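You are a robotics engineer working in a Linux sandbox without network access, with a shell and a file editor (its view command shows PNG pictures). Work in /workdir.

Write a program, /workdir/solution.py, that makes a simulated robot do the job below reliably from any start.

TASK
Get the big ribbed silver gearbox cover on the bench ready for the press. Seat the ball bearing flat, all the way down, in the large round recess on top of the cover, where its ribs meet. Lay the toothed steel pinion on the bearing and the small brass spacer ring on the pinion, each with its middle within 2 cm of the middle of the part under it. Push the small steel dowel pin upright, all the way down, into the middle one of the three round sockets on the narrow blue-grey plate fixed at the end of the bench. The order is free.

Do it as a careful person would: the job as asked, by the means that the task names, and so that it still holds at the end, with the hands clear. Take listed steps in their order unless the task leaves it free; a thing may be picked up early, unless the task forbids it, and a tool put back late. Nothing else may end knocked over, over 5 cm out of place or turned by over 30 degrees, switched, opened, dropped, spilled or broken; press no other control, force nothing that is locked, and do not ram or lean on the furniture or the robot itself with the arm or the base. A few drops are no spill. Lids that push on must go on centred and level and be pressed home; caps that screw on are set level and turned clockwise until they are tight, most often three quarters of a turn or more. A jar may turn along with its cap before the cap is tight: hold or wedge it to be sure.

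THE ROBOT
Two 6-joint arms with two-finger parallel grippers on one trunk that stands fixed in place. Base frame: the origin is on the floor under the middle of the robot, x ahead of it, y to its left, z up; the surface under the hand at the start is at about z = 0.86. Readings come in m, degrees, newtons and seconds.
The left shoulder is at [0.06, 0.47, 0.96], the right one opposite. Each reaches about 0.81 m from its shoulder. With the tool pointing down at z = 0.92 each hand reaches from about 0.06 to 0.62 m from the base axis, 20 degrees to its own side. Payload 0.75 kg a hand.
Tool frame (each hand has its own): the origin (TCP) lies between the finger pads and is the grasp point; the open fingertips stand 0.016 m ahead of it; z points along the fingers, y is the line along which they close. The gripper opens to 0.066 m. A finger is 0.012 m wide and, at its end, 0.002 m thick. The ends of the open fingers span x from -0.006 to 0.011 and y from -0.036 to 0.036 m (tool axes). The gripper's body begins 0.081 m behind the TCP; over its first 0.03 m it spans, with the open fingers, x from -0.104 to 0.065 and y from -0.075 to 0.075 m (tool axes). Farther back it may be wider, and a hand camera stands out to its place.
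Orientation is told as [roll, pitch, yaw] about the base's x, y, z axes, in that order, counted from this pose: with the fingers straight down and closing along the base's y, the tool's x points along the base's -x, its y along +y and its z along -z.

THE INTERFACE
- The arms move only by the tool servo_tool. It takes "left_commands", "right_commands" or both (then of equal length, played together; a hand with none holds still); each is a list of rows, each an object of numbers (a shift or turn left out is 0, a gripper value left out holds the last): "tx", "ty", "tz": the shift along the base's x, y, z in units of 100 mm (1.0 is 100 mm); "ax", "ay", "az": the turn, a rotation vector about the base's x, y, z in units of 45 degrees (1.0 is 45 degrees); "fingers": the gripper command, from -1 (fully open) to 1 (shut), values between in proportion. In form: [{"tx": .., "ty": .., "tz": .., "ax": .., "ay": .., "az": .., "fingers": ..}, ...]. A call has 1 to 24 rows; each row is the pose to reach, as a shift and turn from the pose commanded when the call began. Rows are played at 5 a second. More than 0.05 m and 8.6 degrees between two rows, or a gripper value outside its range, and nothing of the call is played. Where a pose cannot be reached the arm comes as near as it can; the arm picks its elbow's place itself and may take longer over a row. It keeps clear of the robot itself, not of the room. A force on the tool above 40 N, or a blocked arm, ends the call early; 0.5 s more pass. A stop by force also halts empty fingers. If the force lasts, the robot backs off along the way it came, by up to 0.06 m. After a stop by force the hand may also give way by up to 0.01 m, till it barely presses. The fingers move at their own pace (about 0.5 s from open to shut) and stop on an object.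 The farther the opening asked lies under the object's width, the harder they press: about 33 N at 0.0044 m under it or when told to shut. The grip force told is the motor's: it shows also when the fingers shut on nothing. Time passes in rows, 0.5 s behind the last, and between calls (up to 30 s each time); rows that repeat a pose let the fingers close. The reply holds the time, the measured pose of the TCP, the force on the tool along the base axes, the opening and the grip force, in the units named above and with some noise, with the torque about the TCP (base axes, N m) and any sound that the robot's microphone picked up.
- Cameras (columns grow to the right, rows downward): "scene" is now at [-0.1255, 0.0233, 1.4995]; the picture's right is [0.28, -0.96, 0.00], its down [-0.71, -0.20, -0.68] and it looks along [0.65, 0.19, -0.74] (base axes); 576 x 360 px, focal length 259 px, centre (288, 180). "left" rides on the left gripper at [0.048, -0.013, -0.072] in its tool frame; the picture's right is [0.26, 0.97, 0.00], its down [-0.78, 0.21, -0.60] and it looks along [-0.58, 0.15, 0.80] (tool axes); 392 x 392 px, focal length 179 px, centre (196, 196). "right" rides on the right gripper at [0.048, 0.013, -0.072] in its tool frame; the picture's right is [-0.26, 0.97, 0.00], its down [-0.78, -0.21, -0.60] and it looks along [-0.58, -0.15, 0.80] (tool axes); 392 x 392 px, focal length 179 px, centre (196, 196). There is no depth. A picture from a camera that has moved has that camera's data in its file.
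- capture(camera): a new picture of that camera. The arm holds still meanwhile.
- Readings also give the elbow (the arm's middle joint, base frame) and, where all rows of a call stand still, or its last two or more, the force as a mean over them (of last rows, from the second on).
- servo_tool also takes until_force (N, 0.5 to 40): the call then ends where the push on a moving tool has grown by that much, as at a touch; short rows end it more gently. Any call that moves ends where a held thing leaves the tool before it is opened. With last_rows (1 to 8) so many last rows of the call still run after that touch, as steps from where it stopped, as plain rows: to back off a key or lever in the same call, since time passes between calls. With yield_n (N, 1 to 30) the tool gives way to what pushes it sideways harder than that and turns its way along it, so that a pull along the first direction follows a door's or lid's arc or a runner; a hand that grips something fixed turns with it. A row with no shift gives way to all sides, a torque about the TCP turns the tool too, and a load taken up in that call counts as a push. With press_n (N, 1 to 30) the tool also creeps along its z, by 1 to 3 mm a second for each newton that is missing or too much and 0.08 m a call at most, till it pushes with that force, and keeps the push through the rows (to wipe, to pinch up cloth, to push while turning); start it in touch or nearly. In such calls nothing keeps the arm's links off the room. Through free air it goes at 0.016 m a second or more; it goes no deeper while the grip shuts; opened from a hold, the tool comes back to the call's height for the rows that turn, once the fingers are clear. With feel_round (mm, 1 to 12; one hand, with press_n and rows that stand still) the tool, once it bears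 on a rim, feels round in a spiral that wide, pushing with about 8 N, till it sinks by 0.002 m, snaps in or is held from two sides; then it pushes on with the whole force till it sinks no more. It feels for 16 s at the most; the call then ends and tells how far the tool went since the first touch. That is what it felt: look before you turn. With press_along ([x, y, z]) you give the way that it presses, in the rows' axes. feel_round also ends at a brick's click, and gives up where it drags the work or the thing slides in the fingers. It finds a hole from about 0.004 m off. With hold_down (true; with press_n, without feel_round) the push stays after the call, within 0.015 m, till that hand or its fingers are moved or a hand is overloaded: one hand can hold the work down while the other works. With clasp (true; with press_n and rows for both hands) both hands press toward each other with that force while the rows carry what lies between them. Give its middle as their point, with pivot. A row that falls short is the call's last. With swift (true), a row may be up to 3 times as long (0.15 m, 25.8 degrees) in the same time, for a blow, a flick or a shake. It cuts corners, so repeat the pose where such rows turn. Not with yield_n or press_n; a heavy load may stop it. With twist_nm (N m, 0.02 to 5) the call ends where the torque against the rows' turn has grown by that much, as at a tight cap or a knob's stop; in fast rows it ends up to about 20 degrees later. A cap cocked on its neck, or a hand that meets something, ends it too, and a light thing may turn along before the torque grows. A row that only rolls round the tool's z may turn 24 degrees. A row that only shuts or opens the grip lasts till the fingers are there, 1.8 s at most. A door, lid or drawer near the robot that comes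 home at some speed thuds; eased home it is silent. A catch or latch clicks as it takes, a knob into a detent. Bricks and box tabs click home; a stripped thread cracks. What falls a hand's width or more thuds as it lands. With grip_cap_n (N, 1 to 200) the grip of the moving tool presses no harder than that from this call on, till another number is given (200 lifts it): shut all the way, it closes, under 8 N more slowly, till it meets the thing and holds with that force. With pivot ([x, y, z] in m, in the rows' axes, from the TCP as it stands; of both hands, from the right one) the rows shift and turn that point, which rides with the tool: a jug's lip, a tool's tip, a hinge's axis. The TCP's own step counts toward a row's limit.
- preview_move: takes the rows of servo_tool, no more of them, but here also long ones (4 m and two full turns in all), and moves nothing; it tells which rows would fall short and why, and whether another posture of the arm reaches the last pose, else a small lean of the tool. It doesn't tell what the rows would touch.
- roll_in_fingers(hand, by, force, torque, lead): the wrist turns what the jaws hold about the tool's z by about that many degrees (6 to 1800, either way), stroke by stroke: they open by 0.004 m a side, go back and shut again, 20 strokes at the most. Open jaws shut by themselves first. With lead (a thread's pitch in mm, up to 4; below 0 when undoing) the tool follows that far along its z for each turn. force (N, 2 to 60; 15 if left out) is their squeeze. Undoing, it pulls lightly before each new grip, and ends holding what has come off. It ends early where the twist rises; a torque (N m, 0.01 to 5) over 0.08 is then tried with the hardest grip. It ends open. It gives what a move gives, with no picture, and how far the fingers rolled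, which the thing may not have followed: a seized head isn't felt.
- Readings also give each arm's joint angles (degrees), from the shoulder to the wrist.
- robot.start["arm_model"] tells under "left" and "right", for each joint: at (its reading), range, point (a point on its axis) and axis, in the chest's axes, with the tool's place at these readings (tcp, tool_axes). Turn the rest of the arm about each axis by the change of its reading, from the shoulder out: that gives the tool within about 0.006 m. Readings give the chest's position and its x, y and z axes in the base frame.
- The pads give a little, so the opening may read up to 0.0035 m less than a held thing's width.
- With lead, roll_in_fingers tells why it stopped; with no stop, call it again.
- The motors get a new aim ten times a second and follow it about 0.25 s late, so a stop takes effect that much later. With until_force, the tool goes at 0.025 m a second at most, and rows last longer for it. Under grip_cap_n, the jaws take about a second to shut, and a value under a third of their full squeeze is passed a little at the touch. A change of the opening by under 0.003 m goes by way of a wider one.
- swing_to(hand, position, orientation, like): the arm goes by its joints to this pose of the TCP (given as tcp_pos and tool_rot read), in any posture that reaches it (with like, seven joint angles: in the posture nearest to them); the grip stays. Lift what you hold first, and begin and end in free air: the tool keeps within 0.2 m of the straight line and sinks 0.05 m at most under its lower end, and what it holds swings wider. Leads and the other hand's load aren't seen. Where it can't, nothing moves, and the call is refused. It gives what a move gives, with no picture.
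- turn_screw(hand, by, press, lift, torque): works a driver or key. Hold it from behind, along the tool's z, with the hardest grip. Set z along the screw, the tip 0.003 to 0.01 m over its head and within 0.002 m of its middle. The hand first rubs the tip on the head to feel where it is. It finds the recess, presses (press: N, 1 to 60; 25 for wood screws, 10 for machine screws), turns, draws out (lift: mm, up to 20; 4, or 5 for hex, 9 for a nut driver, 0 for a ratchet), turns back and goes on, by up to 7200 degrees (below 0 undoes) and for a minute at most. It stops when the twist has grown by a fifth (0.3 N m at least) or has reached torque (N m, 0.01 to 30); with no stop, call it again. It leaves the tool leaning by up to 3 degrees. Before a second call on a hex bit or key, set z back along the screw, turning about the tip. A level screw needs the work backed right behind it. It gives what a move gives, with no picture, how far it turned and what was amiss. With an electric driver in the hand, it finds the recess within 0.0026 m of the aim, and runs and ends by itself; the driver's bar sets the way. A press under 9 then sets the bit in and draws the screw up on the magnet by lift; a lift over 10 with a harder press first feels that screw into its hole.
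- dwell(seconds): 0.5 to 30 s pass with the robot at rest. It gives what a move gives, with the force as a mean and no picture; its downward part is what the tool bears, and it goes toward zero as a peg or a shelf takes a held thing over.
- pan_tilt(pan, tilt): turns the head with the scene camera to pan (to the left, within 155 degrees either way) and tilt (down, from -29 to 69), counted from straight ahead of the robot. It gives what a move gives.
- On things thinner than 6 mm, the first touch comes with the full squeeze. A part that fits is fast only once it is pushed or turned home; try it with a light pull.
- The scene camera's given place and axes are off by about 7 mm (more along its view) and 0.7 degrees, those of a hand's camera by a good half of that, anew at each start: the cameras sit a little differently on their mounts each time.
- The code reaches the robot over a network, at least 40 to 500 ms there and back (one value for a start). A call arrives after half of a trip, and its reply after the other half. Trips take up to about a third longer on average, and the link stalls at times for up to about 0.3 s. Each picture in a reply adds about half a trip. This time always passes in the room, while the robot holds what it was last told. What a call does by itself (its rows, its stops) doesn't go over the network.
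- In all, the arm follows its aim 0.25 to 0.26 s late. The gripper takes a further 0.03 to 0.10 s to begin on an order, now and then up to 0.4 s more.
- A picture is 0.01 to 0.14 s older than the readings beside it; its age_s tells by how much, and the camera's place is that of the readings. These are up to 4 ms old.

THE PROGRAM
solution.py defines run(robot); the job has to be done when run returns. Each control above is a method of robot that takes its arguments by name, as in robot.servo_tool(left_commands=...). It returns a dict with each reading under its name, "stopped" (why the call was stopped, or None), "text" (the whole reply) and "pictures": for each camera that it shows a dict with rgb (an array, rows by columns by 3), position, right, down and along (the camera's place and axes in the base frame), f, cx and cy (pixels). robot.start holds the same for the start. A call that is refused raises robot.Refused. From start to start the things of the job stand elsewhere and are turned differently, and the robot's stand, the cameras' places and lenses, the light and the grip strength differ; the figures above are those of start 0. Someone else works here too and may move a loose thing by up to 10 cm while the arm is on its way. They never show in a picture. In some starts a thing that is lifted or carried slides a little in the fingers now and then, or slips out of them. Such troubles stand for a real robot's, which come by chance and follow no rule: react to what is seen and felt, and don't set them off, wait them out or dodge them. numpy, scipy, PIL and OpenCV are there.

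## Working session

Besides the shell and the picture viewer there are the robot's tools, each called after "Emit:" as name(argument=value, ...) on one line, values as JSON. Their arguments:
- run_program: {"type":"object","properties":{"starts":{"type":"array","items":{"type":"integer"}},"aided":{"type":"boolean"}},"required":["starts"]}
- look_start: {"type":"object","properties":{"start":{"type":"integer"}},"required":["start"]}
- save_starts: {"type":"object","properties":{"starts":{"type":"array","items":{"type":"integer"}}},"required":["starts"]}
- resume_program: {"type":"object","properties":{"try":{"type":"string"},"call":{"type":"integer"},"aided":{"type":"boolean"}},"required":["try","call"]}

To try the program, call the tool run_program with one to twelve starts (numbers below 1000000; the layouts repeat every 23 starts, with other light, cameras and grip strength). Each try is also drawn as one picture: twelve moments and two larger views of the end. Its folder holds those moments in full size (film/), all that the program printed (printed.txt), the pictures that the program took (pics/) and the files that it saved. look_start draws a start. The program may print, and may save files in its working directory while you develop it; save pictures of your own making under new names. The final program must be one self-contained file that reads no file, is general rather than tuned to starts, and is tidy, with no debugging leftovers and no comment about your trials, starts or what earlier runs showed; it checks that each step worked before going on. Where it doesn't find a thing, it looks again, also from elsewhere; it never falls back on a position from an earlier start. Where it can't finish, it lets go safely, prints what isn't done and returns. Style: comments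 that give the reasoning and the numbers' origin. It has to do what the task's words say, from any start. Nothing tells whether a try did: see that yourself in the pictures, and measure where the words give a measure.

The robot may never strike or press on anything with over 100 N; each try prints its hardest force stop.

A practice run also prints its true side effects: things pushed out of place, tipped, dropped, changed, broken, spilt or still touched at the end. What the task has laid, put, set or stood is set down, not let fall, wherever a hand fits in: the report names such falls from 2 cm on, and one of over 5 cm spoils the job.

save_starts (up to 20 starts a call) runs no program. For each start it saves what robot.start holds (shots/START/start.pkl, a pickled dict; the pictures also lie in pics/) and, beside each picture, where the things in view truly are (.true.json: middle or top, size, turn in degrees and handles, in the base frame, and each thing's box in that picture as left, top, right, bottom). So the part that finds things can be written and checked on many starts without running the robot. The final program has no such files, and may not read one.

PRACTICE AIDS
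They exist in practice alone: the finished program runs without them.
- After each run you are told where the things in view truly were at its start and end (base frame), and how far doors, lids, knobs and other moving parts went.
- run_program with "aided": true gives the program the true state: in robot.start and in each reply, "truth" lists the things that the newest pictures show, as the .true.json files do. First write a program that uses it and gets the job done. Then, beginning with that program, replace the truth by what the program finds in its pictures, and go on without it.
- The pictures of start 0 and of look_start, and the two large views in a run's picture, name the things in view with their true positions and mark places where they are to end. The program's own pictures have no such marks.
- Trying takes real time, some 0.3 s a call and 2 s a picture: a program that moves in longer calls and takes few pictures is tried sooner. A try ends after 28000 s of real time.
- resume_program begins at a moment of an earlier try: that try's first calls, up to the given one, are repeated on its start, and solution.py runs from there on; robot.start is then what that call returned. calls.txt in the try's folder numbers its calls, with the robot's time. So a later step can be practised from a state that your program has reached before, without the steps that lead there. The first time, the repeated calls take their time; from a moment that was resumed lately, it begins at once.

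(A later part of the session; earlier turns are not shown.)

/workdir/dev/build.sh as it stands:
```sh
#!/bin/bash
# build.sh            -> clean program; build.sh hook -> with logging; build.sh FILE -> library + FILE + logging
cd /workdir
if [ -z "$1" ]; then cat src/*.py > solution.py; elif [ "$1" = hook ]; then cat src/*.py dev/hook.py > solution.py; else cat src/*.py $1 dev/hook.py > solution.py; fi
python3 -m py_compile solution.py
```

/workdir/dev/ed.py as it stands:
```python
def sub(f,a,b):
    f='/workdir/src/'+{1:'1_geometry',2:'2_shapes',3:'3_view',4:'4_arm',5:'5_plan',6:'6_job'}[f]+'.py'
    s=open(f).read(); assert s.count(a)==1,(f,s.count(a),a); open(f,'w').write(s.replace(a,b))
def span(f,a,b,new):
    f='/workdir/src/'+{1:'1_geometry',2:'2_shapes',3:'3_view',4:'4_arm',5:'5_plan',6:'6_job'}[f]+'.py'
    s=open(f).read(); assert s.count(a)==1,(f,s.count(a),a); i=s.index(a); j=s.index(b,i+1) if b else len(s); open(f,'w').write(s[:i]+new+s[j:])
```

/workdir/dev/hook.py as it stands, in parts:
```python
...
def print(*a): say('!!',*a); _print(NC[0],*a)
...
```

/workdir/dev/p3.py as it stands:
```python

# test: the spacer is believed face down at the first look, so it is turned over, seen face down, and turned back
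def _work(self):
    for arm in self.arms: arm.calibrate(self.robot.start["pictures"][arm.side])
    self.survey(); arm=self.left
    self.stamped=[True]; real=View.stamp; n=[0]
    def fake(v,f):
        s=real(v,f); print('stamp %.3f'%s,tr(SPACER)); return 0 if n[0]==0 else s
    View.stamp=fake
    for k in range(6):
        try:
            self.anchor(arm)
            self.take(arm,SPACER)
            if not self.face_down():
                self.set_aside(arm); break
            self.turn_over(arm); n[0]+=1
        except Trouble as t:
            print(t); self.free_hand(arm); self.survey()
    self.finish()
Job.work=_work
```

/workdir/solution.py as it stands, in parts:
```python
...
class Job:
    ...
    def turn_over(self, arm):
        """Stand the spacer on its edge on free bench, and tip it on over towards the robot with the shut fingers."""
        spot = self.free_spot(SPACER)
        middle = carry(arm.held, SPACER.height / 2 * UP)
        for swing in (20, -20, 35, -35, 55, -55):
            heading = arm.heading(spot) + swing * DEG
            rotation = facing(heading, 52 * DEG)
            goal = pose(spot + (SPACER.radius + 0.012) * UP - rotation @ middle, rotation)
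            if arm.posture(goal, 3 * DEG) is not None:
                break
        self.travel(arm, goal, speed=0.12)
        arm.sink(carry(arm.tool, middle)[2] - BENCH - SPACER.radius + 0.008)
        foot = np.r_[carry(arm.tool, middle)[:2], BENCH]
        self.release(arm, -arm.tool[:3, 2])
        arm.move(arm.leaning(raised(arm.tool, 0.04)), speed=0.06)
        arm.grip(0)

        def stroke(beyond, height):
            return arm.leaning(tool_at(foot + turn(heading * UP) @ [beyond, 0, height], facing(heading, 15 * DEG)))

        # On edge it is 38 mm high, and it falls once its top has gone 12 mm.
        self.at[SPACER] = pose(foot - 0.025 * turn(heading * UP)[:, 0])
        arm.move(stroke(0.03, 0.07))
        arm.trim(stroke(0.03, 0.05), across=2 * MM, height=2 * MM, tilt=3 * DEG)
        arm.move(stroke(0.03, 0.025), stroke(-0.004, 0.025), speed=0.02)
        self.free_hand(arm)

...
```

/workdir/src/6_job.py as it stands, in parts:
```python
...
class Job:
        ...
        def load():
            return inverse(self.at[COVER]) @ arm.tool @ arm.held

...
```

```bash
cd /workdir; cat src/3_view.py
```

```text
# ------------------------------------------------------------------ vision

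# Shares of a shape's edge samples that agree with a picture.  A thing in full view gets 70 % or more, between
# the fingers 60 %, in their shadow down to 41 %.  Anything else gets under 36 % near the expected pose, under
# 50 % in a wide search, and up to 55 % when a ring may take any height and tilt.
FAINT, CLEAR, SURE = 0.38, 0.5, 0.62


def sample(image, pixels):
    pixels = pixels.astype(np.float32)
    return cv2.remap(image, pixels[..., 0], pixels[..., 1], cv2.INTER_LINEAR)


def camera_pose(picture):
    return pose(picture["position"], np.array([picture[k] for k in ("right", "down", "along")]).T)


def spread(shift, rise, tilt, spin):
    """Covariance of a pose from its standard deviations."""
    return np.diag(np.square([shift, shift, rise, tilt, tilt, spin]))


def ladder(half, step):
    """Even steps from 0 to either side, as far as half."""
    return np.arange(-(half // step), half // step + 1) * step


def lattice(half, step, rises=(0.0,)):
    """Shifts that fill a square or rectangle, ordered in tiles of 5 cm."""
    sides = [ladder(h, step) for h in np.broadcast_to(half, 2)]
    shifts = np.stack(np.meshgrid(*sides, rises), -1).reshape(-1, 3)
    return shifts[np.lexsort(np.floor(shifts[:, :2].T / 0.05))]


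def tilts(*degrees):
    """Rotation vectors: no turn, and tilts by each of these angles to six sides."""
    return [np.zeros(3)] + [turn(side * DEG * UP)[0] * angle * DEG for angle in degrees for side in range(0, 360, 60)]


def best_poses(table, frames, shifts, count, apart):
    """The highest peaks in a table of scores (frames by shifts), each with its pose."""
    scores, best = table.max(0), []
    for _ in range(count):
        at = scores.argmax()
        best.append((scores[at], pose(shifts[at]) @ frames[table[:, at].argmax()]))
        scores[np.linalg.norm(shifts[:, :2] - shifts[at, :2], axis=1) < apart] = -np.inf
    return best


class Fit:
    """A shape's pose, its covariance, and how many of the edge samples in view agree with it."""

    def __init__(self, frame, cover, hits, seen):
        self.pose, self.cover, self.hits = frame, cover, hits
        self.share = hits / seen if hits > 25 else 0.0


class View:
    """A picture and the pose of the camera that took it."""

    def __init__(self, picture, camera):
        self.camera, self.focal = camera, picture["f"]
        self.middle = np.array([picture["cx"], picture["cy"]]) - 0.5    # pixel centres are whole numbers here
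        # Bench and cover are grey and fill most of a picture: balanced on them, any light gives the same colours.
        rgb = picture["rgb"].astype(np.float32)
        light = rgb.sum(2)
        rgb *= 170 / np.median(rgb[light >= np.percentile(light, 60)], 0)
        red, green, blue = np.moveaxis(rgb, 2, 0)
        self.grey = 0.3 * red + 0.59 * green + 0.11 * blue
        self.yellow = 0.7 * red + 0.3 * green - blue    # singles out brass, but its edges are less sharp
        self.hidden = np.zeros(light.shape, bool)
        self.hidden[:3] = self.hidden[-3:] = self.hidden[:, :3] = self.hidden[:, -3:] = True
        self.gradients = {}

    def hide(self, points):
        """Leave what the hull of some points covers out of later fits."""
        pixels = np.clip(self.project(points), -2000, 2000).astype(np.int32)
        mask = cv2.fillConvexPoly(np.zeros(self.hidden.shape, np.uint8), cv2.convexHull(pixels), 1)
        self.hidden |= cv2.dilate(mask, np.ones((5, 5))) > 0
        self.gradients = {}

    def project(self, points):
        local = (points - self.camera[:3, 3]) @ self.camera[:3, :3]
        return local[..., :2] / np.maximum(local[..., 2:], 0.005) * self.focal + self.middle

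    def blocked(self, pixels):
        column, row = np.clip(np.round(pixels), 0, np.array(self.hidden.shape[::-1]) - 1).astype(int).T
        return self.hidden[row, column]

    def edges(self, shape, frame):
        return shape.edges((self.camera[:3, 3] - frame[:3, 3]) @ frame[:3, :3], frame[2, :3])

    def outline(self, edges, frame):
        """The edge samples in the picture, and the picture's normals towards their dark sides."""
        points = carry(frame, edges[:, :3])
        pixels = self.project(points)
        dark, along = (self.project(points + 1e-4 * edges[:, k:k + 3] @ frame[:3, :3].T) - pixels for k in (3, 6))
        normals = np.c_[-along[:, 1], along[:, 0]]
        normals *= (np.sign((normals * dark).sum(1)) / (np.linalg.norm(normals, axis=1) + 1e-12))[:, None]
        return pixels, normals

    def nearest_edges(self, image, pixels, normals, reach):
        """Along each normal the best fall in brightness: its distance, its weight, and whether it is in view."""
        steps = np.arange(-reach - 1, reach + 1.01, 0.5)
        profile = sample(image, pixels[:, None] + steps[:, None] * normals[:, None])
        fall, steps = profile[:, :-2] - profile[:, 2:], steps[2:-2]
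        before, here, after = fall[:, :-2], fall[:, 1:-1], fall[:, 2:]
        peak = (here >= before) & (here > after)
        # Past a clear contrast, being near counts for more than being strong.
        merit = peak * np.minimum(here, 25 + 0.2 * here) * np.exp(-0.5 * (steps / reach) ** 2)
        best = np.arange(len(pixels)), merit.argmax(1)
        bend = np.minimum(before[best] - 2 * here[best] + after[best], -1e-3)
        distance = steps[best[1]] + np.clip(0.25 * (before[best] - after[best]) / bend, -0.5, 0.5)
        seen = ~self.blocked(pixels) & ~self.blocked(pixels + distance[:, None] * normals)
        return distance, (seen & peak[best]) * np.clip((here[best] - 3) / 15, 0, 1), seen

    def fit(self, shape, frame, expected, prior, reaches):
        """Move a shape from frame till its edges lie on the picture's.  prior: covariance of the expected pose."""
        image = cv2.GaussianBlur(self.grey + 0.8 * self.yellow * shape.brass, (0, 0), 0.6)
        stiffness = inverse(prior)
        for reach in reaches:
            edges = self.edges(shape, frame)
            pixels, normals = self.outline(edges, frame)
            distance, weight, seen = self.nearest_edges(image, pixels, normals, reach)
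            found = pixels + distance[:, None] * normals
            if shape.brass:     # a steel hub of the same size does not count
                weight *= sample(self.yellow, (found - 2 * normals)[None])[0] > 30
            for width in (reach / 2, reach / 3, reach / 4, reach / 4):
                points = carry(frame, edges[:, :3])
                miss = ((found - self.project(points)) * normals).sum(1)
                local = (points - self.camera[:3, 3]) @ self.camera[:3, :3]
                depth = np.maximum(local[:, 2:], 0.005)
                slope = np.c_[normals, -(normals * local[:, :2]).sum(1, keepdims=True) / depth]
                slope = slope * self.focal / depth @ self.camera[:3, :3].T
                jacobian = np.c_[slope, np.cross(points - frame[:3, 3], slope)]
                # Samples scatter by 0.3 px, but neighbours err together, so each counts as 0.7 px.
                trust = weight / (1 + (miss / width) ** 2) ** 2 / 0.7 ** 2
                cover = inverse(jacobian.T @ (jacobian * trust[:, None]) + stiffness)
                frame = nudged(frame, cover @ (jacobian.T @ (trust * miss) + stiffness @ gap(expected, frame)))
        return Fit(frame, cover, int(((weight > 0.2) & (np.abs(miss) < 0.8)).sum()), int(seen.sum()))

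    def scores(self, shape, frame, shifts, blur, samples):
        """For each shift of the shape, how well the picture's gradients agree with its edges (1 at best)."""
        if (shape.brass, blur) not in self.gradients:
            smooth = cv2.GaussianBlur(self.yellow if shape.brass else self.grey, (0, 0), blur)
            gradient = np.dstack([cv2.Sobel(smooth, -1, 1, 0), cv2.Sobel(smooth, -1, 0, 1)]) / 8
            gradient *= (~self.hidden / (np.linalg.norm(gradient, axis=2) + 4))[..., None]
            self.gradients[shape.brass, blur] = gradient
        out = []
        for part in np.array_split(shifts, len(shifts) // 600 + 1):     # the outline changes little within a part
            middle = pose(part.mean(0)) @ frame
            edges = self.edges(shape, middle)
            edges = edges[np.linspace(0, len(edges) - 1, min(samples, len(edges))).astype(int)]
            pixels = self.project(carry(frame, edges[:, :3]) + part[:, None])
            agreement = sample(self.gradients[shape.brass, blur], pixels) * self.outline(edges, middle)[1]
            out.append(-agreement.sum(2).mean(1))
        return np.concatenate(out)

    def search(self, shape, frames, shifts, count=3, apart=0.006, blur=1.2, samples=100):
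        """The best few poses of a shape among all shifts of all frames, with their scores."""
        table = np.array([self.scores(shape, frame, shifts, blur, samples) for frame in frames])
        return best_poses(table, frames, shifts, count, apart)

    def dashes(self, middle, half, count):
        """The best few poses of a pin-sized mark on bare bench, with their scores (1 at best).

        From afar the pin shows no steady edges: its shine depends on the light and on how it is turned.
        """
        x, y = np.meshgrid(*(ladder(h, 2 * MM) for h in half))
        points = middle + np.dstack([x, y, 0 * x])
        pixels = self.project(points)
        plan = sample(self.grey, pixels)    # the bench as from straight above
        plain = cv2.medianBlur(np.clip(plan, 0, 255).astype(np.uint8), 25)
        marked = np.clip((np.abs(plan - plain) - 6) / 16, 0, 1)     # the picture's grain stays under 6
        marked[plain < 100] = 1
        marked[self.blocked(pixels.reshape(-1, 2)).reshape(x.shape)] = 0
        square = np.dstack(np.meshgrid(*[ladder(50, 2)] * 2))
        angles, table = np.arange(0, 180, 10) * DEG, []
        for angle in angles:
            # Both halves of the pin have to be marked, and nothing beside it or beyond its ends.
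            boxes = [(np.abs(square @ turn(angle * UP)[:2, :2] - np.multiply(place, side)) < size).all(2)
                     for place, size in [((12, 0), (12, 7)), ((0, 20), (25, 5)), ((40, 0), (6, 14))]
                     for side in (1, -1)]
            means = [cv2.filter2D(marked, -1, box / box.sum(), borderType=cv2.BORDER_REPLICATE) for box in boxes]
            table.append(np.min(means[:2], 0) - 2.5 * np.max(means[2:], 0))
        table, points = np.reshape(table, (len(angles), -1)), points.reshape(-1, 3)
        return best_poses(table, [pose(rotation=turn(angle * UP)) for angle in angles], points, count, 0.03)

    def stamp(self, frame):
        """By what share the darkest spot round the spacer's upper face is darker than the face 25 degrees from it."""
        ways = np.array([turn(angle * DEG * UP)[0] for angle in range(0, 360, 5)])
        band = np.multiply.outer([13.5, 14.75, 16], ways) * MM + SPACER.height * UP
        grey = sample(self.grey, self.project(carry(frame, band))).mean(0)
        grey = grey + np.roll(grey, 1) + np.roll(grey, -1)
        return (1 - grey / np.minimum(np.roll(grey, 5), np.roll(grey, -5))).max()

    def best_fit(self, shape, expected, prior, shifts, turns=(np.zeros(3),), start=None):
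        """Search among shifts and turns of start (or of the expected pose), and fit the best candidates."""
        start = expected if start is None else start
        reaches = (5, 3, 2, 2, 1.5) if shape.radius else (8, 6, 4, 3, 2, 2, 1.5)    # big things start farther off
        found = self.search(shape, [nudged(start, np.r_[0, 0, 0, vector]) for vector in turns], shifts)
        fits = [self.fit(shape, frame, expected, prior, reaches) for _, frame in [(0, start), *found]]
        return max(fits, key=lambda fit: fit.hits * fit.share)
```

```bash
cd /workdir; cat dev/jl.py; cat > /tmp/q.py <<'E'
import pickle,sys,numpy as np
sys.path.insert(0,'dev')
for run,a,b in [('038_start54',23,37),('038_start54',59,77)]:
    L=pickle.load(open(f'runs/{run}/log.pkl','rb'))
    n=-1
    for e in L:
        if e[0]=='call':
            n+=1
            if a<=n<=b:
                r=e[3]
                t=[x for x in r.get('truth') or [] if 'spacer' in x['name']]
                print(n,e[1],r.get('left_tcp_pos'),r.get('left_tool_rot'),r.get('left_grip_width'),r.get('left_wrist_force'),r.get('stopped'),[l for l in r['text'].split('\n') if 'ound' in l],t and t[0].get('centre'))
    print()
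E
python3 /tmp/q.py
```

```text
import sys,pickle,numpy as np
sys.path.insert(0,'/workdir')
np.set_printoptions(precision=2,suppress=True,linewidth=200)
def lib():
    import glob; ns={}
    exec(compile(''.join(open(f).read() for f in sorted(glob.glob('/workdir/src/*.py'))),'lib','exec'),ns); return ns
if __name__=='__main__':
    ns=lib(); globals().update(ns)
    LOG=pickle.load(open(sys.argv[1]+'/log.pkl','rb')); side=sys.argv[2]; a,b=int(sys.argv[3]),int(sys.argv[4])
    calls=[l for l in LOG if l[0]=='call']
    class Rb: start=calls[0][3]
    A=Arm(Rb,side); cmd=A.forward(A.joints)[0]; qc=A.joints.copy(); last=A.joints.copy()
    for i,(_,n,kw,rep) in enumerate(calls):
        if n=='servo_tool' and side+'_commands' in kw:
            r=kw[side+'_commands'][-1]; st=np.array([r.get(k,0) for k in('tx','ty','tz','ax','ay','az')])*np.repeat([.1,45*DEG],3)
            cmd=nudged(cmd,st); q=A.solve(cmd,qc); A.read(rep)
            if a<=i<=b: print(i,len(kw[side+'_commands']),'dc',(q-qc)/DEG,'dq',(A.joints-last)/DEG,'c-q',(q-A.joints)/DEG,'tcp',np.array(rep[side+'_tcp_pos'])*1e3,rep[side+'_wrist_force'])
            qc=q; last=A.joints.copy()
23 servo_tool [0.3171, 0.0126, 0.9319] [6.3, -53.6, -47.7] 0.0367 [-0.3, -4.1, -1.3] None [] [0.317, 0.011, 0.923]
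24 servo_tool [0.3153, 0.0133, 0.8963] [6.5, -52.2, -47.2] 0.0367 [-2.3, 7.2, -1.7] None [] [0.315, 0.013, 0.886]
25 servo_tool [0.3158, 0.013, 0.8884] [7.3, -51.6, -47.9] 0.0365 [-3.6, 10.3, 9.4] None [] [0.315, 0.012, 0.878]
26 servo_tool [0.3161, 0.012, 0.8892] [6.9, -51.8, -47.6] 0.0365 [0.2, -1.6, -1.2] None [] [0.316, 0.011, 0.879]
27 servo_tool [0.316, 0.0124, 0.8889] [7.0, -51.7, -47.5] 0.0486 [-0.4, 0.4, -3.2] None [] [0.315, 0.012, 0.878]
28 servo_tool [0.2967, 0.0288, 0.9163] [6.5, -52.2, -47.0] 0.0486 [0.0, -0.7, 0.4] None [] [0.315, 0.012, 0.878]
29 servo_tool [0.297, 0.0291, 0.9164] [6.6, -52.2, -47.0] 0.0656 [3.0, 0.3, -2.6] None [] [0.315, 0.012, 0.878]
30 servo_tool [0.2982, 0.03, 0.9552] [7.4, -51.8, -47.2] 0.0656 [1.3, 0.3, -0.7] None [] [0.315, 0.012, 0.878]
31 servo_tool [0.298, 0.0299, 0.9552] [7.1, -51.8, -46.9] 0.0 [-0.3, 2.0, -0.8] None [] [0.315, 0.012, 0.878]
32 servo_tool [0.3501, -0.0059, 0.9376] [4.2, -13.5, -42.3] 0.0 [-0.3, 2.1, -1.9] None [] [0.315, 0.012, 0.878]
33 servo_tool [0.3497, -0.003, 0.9203] [4.5, -13.7, -43.0] 0.0 [3.3, -7.6, -0.2] None [] [0.315, 0.012, 0.878]
34 servo_tool [0.3262, 0.0172, 0.8994] [4.3, -14.4, -43.1] 0.0 [2.0, -7.1, 0.4] None [] [0.296, 0.029, 0.866]
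35 servo_tool [0.327, 0.0158, 0.9341] [4.2, -14.4, -42.9] 0.0 [5.6, -11.7, 1.1] None [] [0.296, 0.029, 0.866]
36 servo_tool [0.3263, 0.0159, 0.9338] [4.1, -14.3, -42.7] 0.066 [5.6, -11.6, 2.1] None [] [0.296, 0.029, 0.866]
37 servo_tool [0.5385, 0.2398, 1.0335] [3.6, -7.2, -27.1] 0.066 [-17.3, 8.5, -10.8] None [] [0.296, 0.029, 0.866]

59 servo_tool [0.3119, 0.0152, 0.9213] [5.7, -52.1, -47.8] 0.0365 [0.7, -3.6, 5.0] None [] [0.311, 0.013, 0.913]
60 servo_tool [0.3129, 0.0155, 0.9209] [5.7, -52.1, -47.7] 0.0365 [-1.7, 2.2, -4.8] None [] [0.312, 0.014, 0.913]
61 servo_tool [0.3137, 0.015, 0.8976] [5.9, -52.3, -47.3] 0.0365 [-2.2, 2.6, -1.0] None [] [0.313, 0.014, 0.889]
62 servo_tool [0.3141, 0.016, 0.8881] [7.1, -51.5, -48.2] 0.0365 [-4.0, 7.8, 9.2] None [] [0.314, 0.015, 0.879]
63 servo_tool [0.3139, 0.0165, 0.888] [7.3, -51.3, -48.3] 0.0365 [1.6, -1.0, -3.9] None [] [0.313, 0.016, 0.879]
64 servo_tool [0.314, 0.0164, 0.8884] [7.2, -51.4, -48.1] 0.0484 [0.3, -2.7, -3.9] None [] [0.313, 0.018, 0.878]
65 servo_tool [0.294, 0.0325, 0.9152] [7.1, -52.3, -48.0] 0.0484 [1.0, -2.3, 0.1] None [] [0.313, 0.018, 0.878]
66 servo_tool [0.2939, 0.0337, 0.9137] [7.2, -51.8, -48.1] 0.066 [-0.1, -1.2, 0.2] None [] [0.313, 0.018, 0.878]
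67 servo_tool [0.2956, 0.0332, 0.9545] [7.3, -51.5, -47.6] 0.066 [-1.0, -0.8, -0.9] None [] [0.313, 0.018, 0.878]
68 servo_tool [0.2958, 0.0338, 0.9539] [7.5, -51.3, -47.7] 0.0 [-0.2, 0.7, -1.6] None [] [0.313, 0.018, 0.878]
69 servo_tool [0.3511, -0.0031, 0.9346] [4.6, -13.2, -42.2] 0.0 [1.4, -4.4, -0.6] None [] [0.313, 0.018, 0.878]
70 servo_tool [0.3495, -0.0032, 0.9192] [4.3, -13.7, -43.3] 0.0 [-2.4, 5.5, -3.7] None [] [0.313, 0.018, 0.878]
71 servo_tool [0.3521, -0.0045, 0.9247] [4.4, -14.4, -42.8] 0.0 [-0.6, -1.4, -2.3] None [] [0.313, 0.018, 0.878]
72 servo_tool [0.3505, -0.0023, 0.9213] [4.5, -13.7, -42.8] 0.0 [-6.8, 12.9, -5.8] None [] [0.313, 0.018, 0.878]
73 servo_tool [0.3243, 0.0176, 0.9001] [4.0, -14.3, -43.3] 0.0 [0.4, -3.4, -0.9] None [] [0.309, 0.022, 0.879]
74 servo_tool [0.3256, 0.0161, 0.938] [4.0, -14.5, -43.0] 0.0 [-2.3, 2.7, -2.1] None [] [0.313, 0.018, 0.878]
75 servo_tool [0.3258, 0.0162, 0.9382] [4.0, -14.5, -43.0] 0.066 [-1.0, 1.4, -2.1] None [] [0.313, 0.018, 0.878]
76 servo_tool [0.5389, 0.2402, 1.0327] [3.8, -7.5, -27.2] 0.066 [4.6, -2.8, 2.8] None [] [0.313, 0.018, 0.878]
77 capture None None None None None [] [0.313, 0.018, 0.878]
```

```bash
cd /workdir/dev; cat > e.py <<'E'
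from ed import *
sub(6,"""        # On edge it is 38 mm high, and it falls once its top has gone 12 mm.
""","""        # On edge it is 38 mm high, and it falls once its top has gone 12 mm; lying, it is under the stroke.
""")
sub(6,"stroke(-0.004, 0.025)","stroke(-0.02, 0.025)")
E
python3 e.py; cd ..; dev/build.sh dev/p3.py; wc -l solution.py
```

```text
1518 solution.py
```

Emit:
run_program(starts=[54,56,57,58], aided=true)

```text
start 54: the program ran to its end; ended at 389 s after 162 calls; force stops 0; side effects: none; picture: runs/039_start54/film.png
truly, at the start (base frame, m): ball bearing middle [0.299, 0.178, 0.868], turned 143.0 degrees; cover bearing seat top [0.57, 0.22, 0.911], turned -44.0 degrees; steel pinion middle [0.347, 0.41, 0.871], turned 114.0 degrees; twelve millimetre brass spacer middle [0.375, 0.004, 0.866], turned -122.0 degrees; dowel pin middle [0.445, -0.06, 0.866], turned -90.0 degrees; middle dowel socket top [0.63, -0.15, 0.868], turned -90.0 degrees; gearbox cover middle [0.575, 0.171, 0.895], turned -90.0 degrees; upper bench drawer middle [0.439, 0.147, 0.713], slid to 0.0 (shut 0.0, open 0.38)
truly, at the end (base frame, m): ball bearing middle [0.299, 0.178, 0.868], turned 143.0 degrees; cover bearing seat top [0.57, 0.22, 0.911], turned -44.0 degrees; steel pinion middle [0.347, 0.41, 0.871], turned 114.0 degrees; twelve millimetre brass spacer middle [0.318, 0.024, 0.866], turned -133.0 degrees; dowel pin middle [0.445, -0.06, 0.866], turned -90.0 degrees; middle dowel socket top [0.63, -0.15, 0.868], turned -90.0 degrees; sponge middle [0.45, 0.55, 0.876]
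truly, parts that move: upper bench drawer slides from 0 (shut) to 380 (open) mm: 0 at the start, 0 to 0 on the way, 0 at the end; gauge plunger slides from 0 (shut) to 35 (open) mm: -0 at the start, -0 to -0 on the way, -0 at the end; lower bench drawer slides from 0 (shut) to 380 (open) mm: 0 at the start, 0 to 0 on the way, 0 at the end
9 stamp 0.161 T[0.375, 0.004, 0.866]/0
49 stamp 0.005 T[0.299, 0.029, 0.866]/180
68 the left arm was stopped: stopped in row 8 (left hand): the held thing left the tool; the commanded pose is now the measured one
79 stamp 0.011 T[0.298, 0.028, 0.866]/180
115 stamp 0.183 T[0.306, 0.035, 0.866]/0
119 the spacer ring is not where it was
129 stamp 0.153 T[0.349, 0.084, 0.866]/0
162 not done: ball bearing, pinion, spacer ring, dowel pin
calls 162 t 389 cpu 32

start 56: the program ran to its end; ended at 312 s after 116 calls; force stops 0; side effects: none; picture: runs/039_start56/film.png
truly, at the start (base frame, m): ball bearing middle [0.316, 0.198, 0.868], turned -166.0 degrees; cover bearing seat top [0.57, 0.22, 0.911], turned -44.0 degrees; steel pinion middle [0.367, 0.335, 0.871], turned -177.0 degrees; twelve millimetre brass spacer middle [0.305, -0.027, 0.866], turned -22.0 degrees; dowel pin middle [0.445, -0.06, 0.866], turned -90.0 degrees; middle dowel socket top [0.63, -0.15, 0.868], turned -90.0 degrees; gearbox cover middle [0.575, 0.171, 0.895], turned -90.0 degrees; upper bench drawer middle [0.439, 0.147, 0.713], slid to 0.0 (shut 0.0, open 0.38)
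truly, at the end (base frame, m): ball bearing middle [0.316, 0.198, 0.868], turned -166.0 degrees; cover bearing seat top [0.57, 0.22, 0.911], turned -44.0 degrees; steel pinion middle [0.367, 0.335, 0.871], turned -177.0 degrees; twelve millimetre brass spacer middle [0.314, 0.006, 0.866], turned -32.0 degrees; dowel pin middle [0.445, -0.06, 0.866], turned -90.0 degrees; middle dowel socket top [0.63, -0.15, 0.868], turned -90.0 degrees; sponge middle [0.45, 0.55, 0.876]
truly, parts that move: upper bench drawer slides from 0 (shut) to 380 (open) mm: 0 at the start, 0 to 0 on the way, 0 at the end; gauge plunger slides from 0 (shut) to 35 (open) mm: -0 at the start, -0 to -0 on the way, -0 at the end; lower bench drawer slides from 0 (shut) to 380 (open) mm: 0 at the start, 0 to 0 on the way, 0 at the end
8 stamp 0.160 T[0.305, -0.027, 0.866]/0
47 stamp 0.006 T[0.294, 0.017, 0.866]/180
88 stamp 0.177 T[0.292, 0.02, 0.866]/0
116 not done: ball bearing, pinion, spacer ring, dowel pin
calls 116 t 311 cpu 17

start 57: the program ran to its end; ended at 260 s after 105 calls; force stops 0; side effects: none; picture: runs/039_start57/film.png
truly, at the start (base frame, m): ball bearing middle [0.363, 0.16, 0.868], turned -86.0 degrees; cover bearing seat top [0.57, 0.22, 0.911], turned -44.0 degrees; steel pinion middle [0.333, 0.374, 0.871], turned 71.0 degrees; twelve millimetre brass spacer middle [0.271, 0.057, 0.866], turned 18.0 degrees; dowel pin middle [0.445, -0.06, 0.866], turned -90.0 degrees; middle dowel socket top [0.63, -0.15, 0.868], turned -90.0 degrees; gearbox cover middle [0.575, 0.171, 0.895], turned -90.0 degrees
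truly, at the end (base frame, m): ball bearing middle [0.363, 0.16, 0.868], turned -86.0 degrees; cover bearing seat top [0.57, 0.22, 0.911], turned -44.0 degrees; steel pinion middle [0.333, 0.374, 0.871], turned 71.0 degrees; twelve millimetre brass spacer middle [0.311, 0.001, 0.866], turned 7.0 degrees; dowel pin middle [0.445, -0.06, 0.866], turned -90.0 degrees; middle dowel socket top [0.63, -0.15, 0.868], turned -90.0 degrees; sponge middle [0.45, 0.55, 0.876]
truly, parts that move: upper bench drawer slides from 0 (shut) to 380 (open) mm: 0 at the start, 0 to 0 on the way, 0 at the end; gauge plunger slides from 0 (shut) to 35 (open) mm: -0 at the start, -0 to -0 on the way, -0 at the end; lower bench drawer slides from 0 (shut) to 380 (open) mm: 0 at the start, 0 to 0 on the way, 0 at the end
8 stamp 0.161 T[0.271, 0.057, 0.866]/0
46 stamp 0.010 T[0.285, 0.014, 0.866]/180
85 stamp 0.158 T[0.29, 0.015, 0.866]/0
105 not done: ball bearing, pinion, spacer ring, dowel pin
calls 105 t 260 cpu 16

start 58: the program ran to its end; ended at 352 s after 149 calls; force stops 0; side effects: spacer tipped; picture: runs/039_start58/film.png
truly, at the start (base frame, m): ball bearing middle [0.308, 0.162, 0.868], turned 55.0 degrees; cover bearing seat top [0.57, 0.22, 0.911], turned -44.0 degrees; steel pinion middle [0.318, 0.404, 0.871], turned -134.0 degrees; twelve millimetre brass spacer middle [0.321, 0.066, 0.866], turned 10.0 degrees; dowel pin middle [0.445, -0.06, 0.866], turned -90.0 degrees; middle dowel socket top [0.63, -0.15, 0.868], turned -90.0 degrees; gearbox cover middle [0.575, 0.171, 0.895], turned -90.0 degrees
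truly, at the end (base frame, m): ball bearing middle [0.308, 0.162, 0.868], turned 55.0 degrees; cover bearing seat top [0.57, 0.22, 0.911], turned -44.0 degrees; steel pinion middle [0.318, 0.404, 0.871], turned -134.0 degrees; twelve millimetre brass spacer middle [0.311, -0.024, 0.879], turned 82.0 degrees; dowel pin middle [0.445, -0.06, 0.866], turned -90.0 degrees; middle dowel socket top [0.63, -0.15, 0.868], turned -90.0 degrees; sponge middle [0.45, 0.55, 0.876]
truly, parts that move: upper bench drawer slides from 0 (shut) to 380 (open) mm: 0 at the start, 0 to 0 on the way, 0 at the end; gauge plunger slides from 0 (shut) to 35 (open) mm: -0 at the start, -0 to -0 on the way, -0 at the end; lower bench drawer slides from 0 (shut) to 380 (open) mm: 0 at the start, 0 to 0 on the way, 0 at the end
8 stamp 0.162 T[0.321, 0.066, 0.866]/0
46 stamp 0.007 T[0.289, 0.039, 0.866]/180
85 the spacer ring is not seen from the left hand
103 the spacer ring is not seen from the left hand
121 the spacer ring is not seen from the left hand
139 the spacer ring is not seen from the left hand
149 not done: ball bearing, pinion, spacer ring, dowel pin
calls 149 t 352 cpu 58
```

```bash
cd /workdir; cut -c1-200 runs/039_start58/trace.txt | sed -n 18,50p; cat > /tmp/q.py <<'E'
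import pickle,sys,numpy as np
run,a,b=sys.argv[1],int(sys.argv[2]),int(sys.argv[3])
L=pickle.load(open(f'runs/{run}/log.pkl','rb'))
n=-1
for e in L:
    if e[0]=='call':
        n+=1
        if a<=n<=b:
            r=e[3]
            t=[x for x in r.get('truth') or [] if 'spacer' in x['name']]
            print(n,e[1],r.get('left_tcp_pos'),r.get('left_tool_rot'),r.get('left_grip_width'),r.get('left_wrist_force'),r.get('stopped'),t and (t[0].get('centre'),t[0].get('tilt')))
E
python3 /tmp/q.py 039_start58 60 82
```

```text
 38    trim 2 left [-0.6  2.  -1.5  0.8  0.2 -0.6]
 44    fit cover 0.91/728 [564.7 205.4 912.7] 0.5 d [-0.1  2.5  1.7  0.2  0.4  0.7] T[0.57, 0.22, 0.911]/None
 44    fit cover 0.91/729 [564.7 205.4 912.7] 0.5 d [-0.1  2.5  1.7  0.2  0.4  0.7] T[0.57, 0.22, 0.911]/None
 44 anchor left [ 0.   0.7 -1.5  3.4 -0.5  1.2] sd [1.5 1.1 1.8 0.4 0.7 1.8]
 46    fit spacer ring 0.93/86 [289.   30.2 859.1] 0.1 d [-6.3  5.  -0.9  0.1 -0.   4.7] T[0.289, 0.039, 0.866]/180
 46 !! stamp 0.007 T[0.289, 0.039, 0.866]/180
 46 grasp spacer ring 0 room 17
 51    fit spacer ring 0.97/89 [293.5  30.1 858.8] 0.2 d [ 4.1  0.5 -1.2  0.2  0.  -4.8] T[0.289, 0.039, 0.866]/180
 53    trim 2 left [ 0.8 -0.2  1.  -0.8 -0.3 -4.2]
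 55    fit spacer ring 0.90/83 [293.5  27.5 858.8] 0.4 d [-0.4 -1.7 -1.2  0.3 -0.2 -0.7] T[0.289, 0.039, 0.866]/180
 58    trim 3 left [-1.3  4.8 -7.1  1.5  0.6  1.1]
 59    grip w 36.7 tip [298.4  18.9 873.7]
 61    fit spacer ring 0.88/72 [292.7  26.1 893.4] 1.6 d [-1.5 -1.1  0.4  1.2 -0.5  0. ] T[0.288, 0.036, 0.899]/180
 65   [stop] stopped in row 10 (left hand): the held thing left the tool; the commanded pose is now the measured one
 65    sink 20.1 -> 6.7 [4.6, -0.9, -2.7]
 71    grip w 0.0 tip [289.7  32.  939. ]
 73    trim 1 left [ 1.3 -1.8  1.7 -0.4 -0.5  0.4]
 79    fit cover 0.91/729 [568.7 203.1 914.2] 0.2 d [ 1.  -0.6  3.2 -0.2 -0.   0.8] T[0.57, 0.22, 0.911]/None
 79    fit cover 0.91/731 [568.8 203.1 914.2] 0.2 d [ 1.  -0.6  3.2 -0.2 -0.   0.8] T[0.57, 0.22, 0.911]/None
 79 anchor left [ 0.   1.1 -2.2  3.2 -0.4  2.2] sd [1.6 1.  1.7 0.4 0.7 1.7]
 81    fit spacer ring 0.00/0 [303.8  27.  860. ] 0.0 d [0. 0. 0. 0. 0. 0.] T[0.311, -0.024, 0.879]/90
 81    fit spacer ring 0.00/0 [303.8  27.  860. ] 0.0 d [0. 0. 0. 0. 0. 0.] T[0.311, -0.024, 0.879]/90
 85 !! the spacer ring is not seen from the left hand
 95 survey cover [558. 214.] socket [ 622. -148.] ball b [302. 154.] pinion [308. 390.] spacer [304.  27.] dowel  [442. -62.]
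 97    fit cover 0.91/734 [570.2 202.2 912.2] 0.2 d [ 12.2 -11.8   1.2  -0.1   0.1  -7.6] T[0.57, 0.22, 0.911]/None
 97    fit cover 0.91/734 [570.2 202.2 912.2] 0.2 d [ 12.2 -11.8   1.2  -0.1   0.1  -7.6] T[0.57, 0.22, 0.911]/None
 97 anchor left [ 0.   1.2 -2.2  3.1 -0.5  2.2] sd [1.6 1.  1.7 0.4 0.7 1.7]
 99    fit spacer ring 0.00/0 [316.7  15.5 860. ] 0.0 d [0. 0. 0. 0. 0. 0.] T[0.311, -0.024, 0.879]/90
 99    fit spacer ring 0.39/36 [320.3 -64.9 841.6] 35.6 d [  3.7 -80.3 -18.4 -30.3  18.6   0.2] T[0.311, -0.024, 0.879]/90
103 !! the spacer ring is not seen from the left hand
113 survey cover [558. 212.] socket [ 622. -148.] ball b [302. 154.] pinion [308. 390.] spacer [317.  15.] dowel  [434. -62.]
115    fit cover 0.91/740 [570.8 202.5 911.4] 0.1 d [12.8 -9.5  0.4  0.   0.1 -7.6] T[0.57, 0.22, 0.911]/None
115    fit cover 0.92/743 [570.8 202.5 911.4] 0.1 d [12.8 -9.5  0.4  0.   0.1 -7.6] T[0.57, 0.22, 0.911]/None
60 servo_tool [0.2914, 0.0391, 0.9127] [-5.2, 36.6, 124.7] 0.0367 [2.3, -7.6, 1.4] None ([0.288, 0.036, 0.899], 180)
61 capture None None None None None ([0.288, 0.036, 0.899], 180)
62 servo_tool [0.269, 0.0365, 0.9263] [31.4, -25.8, -140.0] 0.0367 [-0.1, -0.6, 4.0] None ([0.27, 0.025, 0.922], 108)
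63 servo_tool [0.2887, 0.0304, 0.9386] [3.8, -49.6, -90.0] 0.0367 [-2.6, 3.7, -5.5] None ([0.297, 0.021, 0.936], 92)
64 servo_tool [0.2839, 0.0285, 0.8866] [4.1, -49.7, -90.7] 0.0367 [-3.4, 4.7, -4.0] None ([0.292, 0.022, 0.881], 93)
65 servo_tool [0.2924, 0.0299, 0.8802] [3.7, -49.5, -89.2] 0.0 [4.6, -0.9, -2.7] stopped in row 10 (left hand): the held thing left the tool; the commanded pose is now the measured one ([0.308, -0.032, 0.879], 90)
66 servo_tool [0.2916, 0.0297, 0.8801] [3.9, -49.4, -89.5] 0.0 [4.7, -0.6, -1.3] None ([0.309, -0.028, 0.878], 90)
67 servo_tool [0.2873, 0.0281, 0.8807] [3.8, -49.3, -90.1] 0.0119 [0.4, 0.1, -0.6] None ([0.309, -0.028, 0.878], 90)
68 servo_tool [0.2781, 0.0536, 0.9018] [3.6, -49.3, -90.5] 0.0119 [-0.6, 2.3, -0.9] None ([0.309, -0.028, 0.878], 90)
69 servo_tool [0.2782, 0.0535, 0.9021] [3.3, -49.3, -90.1] 0.0659 [-1.6, 1.2, 0.3] None ([0.309, -0.028, 0.878], 90)
70 servo_tool [0.2812, 0.0521, 0.9422] [3.8, -49.2, -90.5] 0.0659 [4.1, -4.2, -0.4] None ([0.309, -0.028, 0.878], 90)
71 servo_tool [0.281, 0.0524, 0.9419] [3.7, -49.2, -90.5] 0.0 [3.5, -3.3, -0.1] None ([0.309, -0.028, 0.878], 90)
72 servo_tool [0.3137, -0.0139, 0.9366] [2.4, -11.6, -86.0] 0.0 [-0.2, -0.7, -0.4] None ([0.309, -0.028, 0.878], 90)
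73 servo_tool [0.3115, -0.0119, 0.9212] [2.4, -11.8, -86.7] 0.0 [-1.6, 3.9, -2.2] None ([0.309, -0.028, 0.878], 90)
74 servo_tool [0.3047, 0.0388, 0.8993] [2.6, -12.1, -86.8] 0.0 [8.6, -16.6, -0.5] None ([0.311, -0.024, 0.879], 90)
75 servo_tool [0.3052, 0.0386, 0.8995] [2.8, -12.3, -86.8] 0.0 [1.8, -2.4, -0.5] None ([0.311, -0.024, 0.879], 90)
76 servo_tool [0.3074, 0.0361, 0.9362] [2.9, -12.5, -86.4] 0.0 [3.5, -6.0, -0.1] None ([0.311, -0.024, 0.879], 90)
77 servo_tool [0.3073, 0.0362, 0.9362] [2.9, -12.5, -86.4] 0.0656 [2.8, -4.4, 0.7] None ([0.311, -0.024, 0.879], 90)
78 servo_tool [0.5315, 0.235, 1.0326] [3.9, -8.3, -30.0] 0.0656 [9.2, -3.9, 3.8] None ([0.311, -0.024, 0.879], 90)
79 capture None None None None None ([0.311, -0.024, 0.879], 90)
80 servo_tool [0.3051, 0.0426, 0.956] [3.8, -16.3, -65.2] 0.0656 [-4.1, 6.7, -4.1] None ([0.311, -0.024, 0.879], 90)
81 capture None None None None None ([0.311, -0.024, 0.879], 90)
82 servo_tool [0.3367, 0.1137, 1.0504] [2.1, 11.5, -62.2] 0.0656 [0.5, -0.1, -0.2] None ([0.311, -0.024, 0.879], 90)
```

```bash
cd /workdir; python3 /tmp/q.py 039_start58 52 60; python3 dev/jl.py runs/039_start58 left 52 59; for r in runs/039_start5*; do grep -H trim $r/trace.txt | cut -c1-120; done
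```

```text
52 servo_tool [0.2892, 0.043, 0.8913] [-5.6, 35.6, 130.2] 0.0597 [1.5, -3.7, -1.0] None ([0.289, 0.039, 0.866], 180)
53 servo_tool [0.2885, 0.0447, 0.8902] [-5.4, 35.0, 130.9] 0.0597 [-1.5, 2.3, -2.3] None ([0.289, 0.039, 0.866], 180)
54 servo_tool [0.2887, 0.0476, 0.8769] [-5.5, 35.3, 126.2] 0.0599 [-3.2, 6.2, 1.1] None ([0.289, 0.039, 0.866], 180)
55 capture None None None None None ([0.289, 0.039, 0.866], 180)
56 servo_tool [0.2889, 0.0423, 0.877] [-5.1, 36.5, 125.4] 0.0597 [-1.5, 0.6, 3.5] None ([0.289, 0.039, 0.866], 180)
57 servo_tool [0.2887, 0.0423, 0.8769] [-5.2, 36.1, 124.8] 0.0599 [-2.4, 6.3, 2.7] None ([0.289, 0.039, 0.866], 180)
58 servo_tool [0.2895, 0.0391, 0.8796] [-4.7, 36.7, 125.1] 0.0597 [1.2, -5.9, -0.4] None ([0.289, 0.039, 0.866], 180)
59 servo_tool [0.2897, 0.0391, 0.8799] [-4.8, 36.7, 124.8] 0.0367 [0.8, -2.8, 0.1] None ([0.286, 0.037, 0.866], 180)
60 servo_tool [0.2914, 0.0391, 0.9127] [-5.2, 36.6, 124.7] 0.0367 [2.3, -7.6, 1.4] None ([0.288, 0.036, 0.899], 180)
52 6 dc [-0.68  1.31  0.01 -0.12 -1.4  -1.6 ] dq [-0.48  1.48 -0.12 -1.   -1.51 -0.7 ] c-q [-0.44 -0.51  0.39 -1.43 -2.35  1.28] tcp [289.2  43.  891.3] [1.5, -3.7, -1.0]
53 6 dc [ 0.   -0.01  0.    0.28  0.42 -0.05] dq [-0.01 -0.01 -0.    0.9   0.5  -0.3 ] c-q [-0.43 -0.52  0.4  -2.05 -2.42  1.53] tcp [288.5  44.7 890.2] [-1.5, 2.3, -2.3]
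54 7 dc [-1.45  0.96  2.16 -0.59 -5.76 -3.11] dq [-1.41  0.54  2.5  -0.3  -5.41 -3.9 ] c-q [-0.48 -0.1   0.06 -2.33 -2.78  2.31] tcp [288.7  47.6 876.9] [-3.2, 6.2, 1.1]
56 6 dc [-0.    0.78 -0.01 -1.48 -1.51  1.02] dq [-0.07  0.39 -0.07 -1.49 -1.79  1.  ] c-q [-0.41  0.3   0.11 -2.32 -2.49  2.33] tcp [288.9  42.3 877. ] [-1.5, 0.6, 3.5]
57 6 dc [-0.    0.37  0.01  1.06  0.28 -1.  ] dq [-0.12  0.01 -0.18  1.6   0.11 -2.2 ] c-q [-0.3   0.65  0.3  -2.87 -2.32  3.53] tcp [288.7  42.3 876.9] [-2.4, 6.3, 2.7]
58 4 dc [-0.18 -0.73 -0.23  0.19 -0.47 -0.89] dq [-0.02 -0.01 -0.37  0.09 -0.32  0.1 ] c-q [-0.45 -0.06  0.44 -2.77 -2.46  2.54] tcp [289.5  39.1 879.6] [1.2, -5.9, -0.4]
59 8 dc [0. 0. 0. 0. 0. 0.] dq [-0.07 -0.03  0.    0.2  -0.1  -0.5 ] c-q [-0.38 -0.04  0.44 -2.97 -2.36  3.04] tcp [289.7  39.1 879.9] [0.8, -2.8, 0.1]
runs/039_start54/trace.txt: 15    trim 1 left [ 0.5  0.3 -0.5 -0.5  0.4 -3.6]
runs/039_start54/trace.txt: 25    trim 8 left [-2.7  0.8 -5.8  0.9  0.4  3.9]
runs/039_start54/trace.txt: 41    trim 1 left [ 0.4 -0.6 -1.1  0.3 -0.2  0.2]
runs/039_start54/trace.txt: 55    trim 1 left [ 0.3  0.5 -1.   0.8  0.3  3.8]
runs/039_start54/trace.txt: 66    trim 9 left [-0.2  0.4 -4.5 -0.1 -0.3  3.5]
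runs/039_start54/trace.txt: 86    trim 2 left [0.1 0.  0.1 0.5 0.4 2.5]
runs/039_start54/trace.txt: 89    trim 1 left [ 0.4  1.  -1.   0.3 -0.3 -1.2]
runs/039_start54/trace.txt:107    trim 3 left [-0.3 -0.2 -1.4  0.1  0.6 -0.5]
runs/039_start54/trace.txt:140    trim 7 left [ 0.7 -0.2 -0.6 -0.1  0.4 -2.3]
runs/039_start54/trace.txt:150    trim 8 left [-0.8  3.  -4.7  1.1  0.4 -0.9]
runs/039_start56/trace.txt: 14    trim 1 left [-0.2 -0.1 -0.8  0.6  0.5  3.6]
runs/039_start56/trace.txt: 21    trim 5 left [-4.3  1.3 -6.5  0.6  0.1  2.6]
runs/039_start56/trace.txt: 39    trim 3 left [-0.1 -0.8  1.   0.5  0.4  0.4]
runs/039_start56/trace.txt: 56    trim 4 left [-0.8  0.5 -0.9  1.   0.9  2.4]
runs/039_start56/trace.txt: 64    trim 6 left [ 2.4  2.6 -2.7 -0.1 -1.   2.8]
runs/039_start56/trace.txt: 80    trim 1 left [ 1.2 -1.3  1.1  0.5  0.   0.3]
runs/039_start56/trace.txt: 96    trim 4 left [-0.2 -0.6 -0.4  0.1 -0.6  2.2]
runs/039_start56/trace.txt:104    trim 6 left [-1.7  4.3 -6.1  1.4  0.5  1.2]
runs/039_start57/trace.txt: 14    trim 1 left [ 0.1  0.6 -0.2  0.  -0.3  1.3]
runs/039_start57/trace.txt: 21    trim 5 left [-1.4  1.  -6.1  0.7 -1.   2.5]
runs/039_start57/trace.txt: 38    trim 2 left [ 0.3  0.4 -0.7  0.1 -0.2 -0.2]
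runs/039_start57/trace.txt: 53    trim 2 left [-0.4  0.7 -1.6 -0.   0.3 -0.6]
runs/039_start57/trace.txt: 60    trim 5 left [ 1.2  3.7 -4.9  0.6 -0.9  2.3]
runs/039_start57/trace.txt: 77    trim 2 left [-0.9  1.9  0.2  0.7  0.3  0. ]
runs/039_start57/trace.txt: 90    trim 1 left [ 0.2  0.2 -0.8  0.  -0.2 -0.1]
runs/039_start57/trace.txt: 93    trim 1 left [ 0.1  0.1 -0.9  0.4  0.1  0.3]
runs/039_start58/trace.txt: 14    trim 1 left [-0.4  0.2  0.7  0.1 -0.1  1.7]
runs/039_start58/trace.txt: 21    trim 5 left [-4.4  1.8 -5.7 -1.   0.8 -1.8]
runs/039_start58/trace.txt: 38    trim 2 left [-0.6  2.  -1.5  0.8  0.2 -0.6]
runs/039_start58/trace.txt: 53    trim 2 left [ 0.8 -0.2  1.  -0.8 -0.3 -4.2]
runs/039_start58/trace.txt: 58    trim 3 left [-1.3  4.8 -7.1  1.5  0.6  1.1]
runs/039_start58/trace.txt: 73    trim 1 left [ 1.3 -1.8  1.7 -0.4 -0.5  0.4]
```

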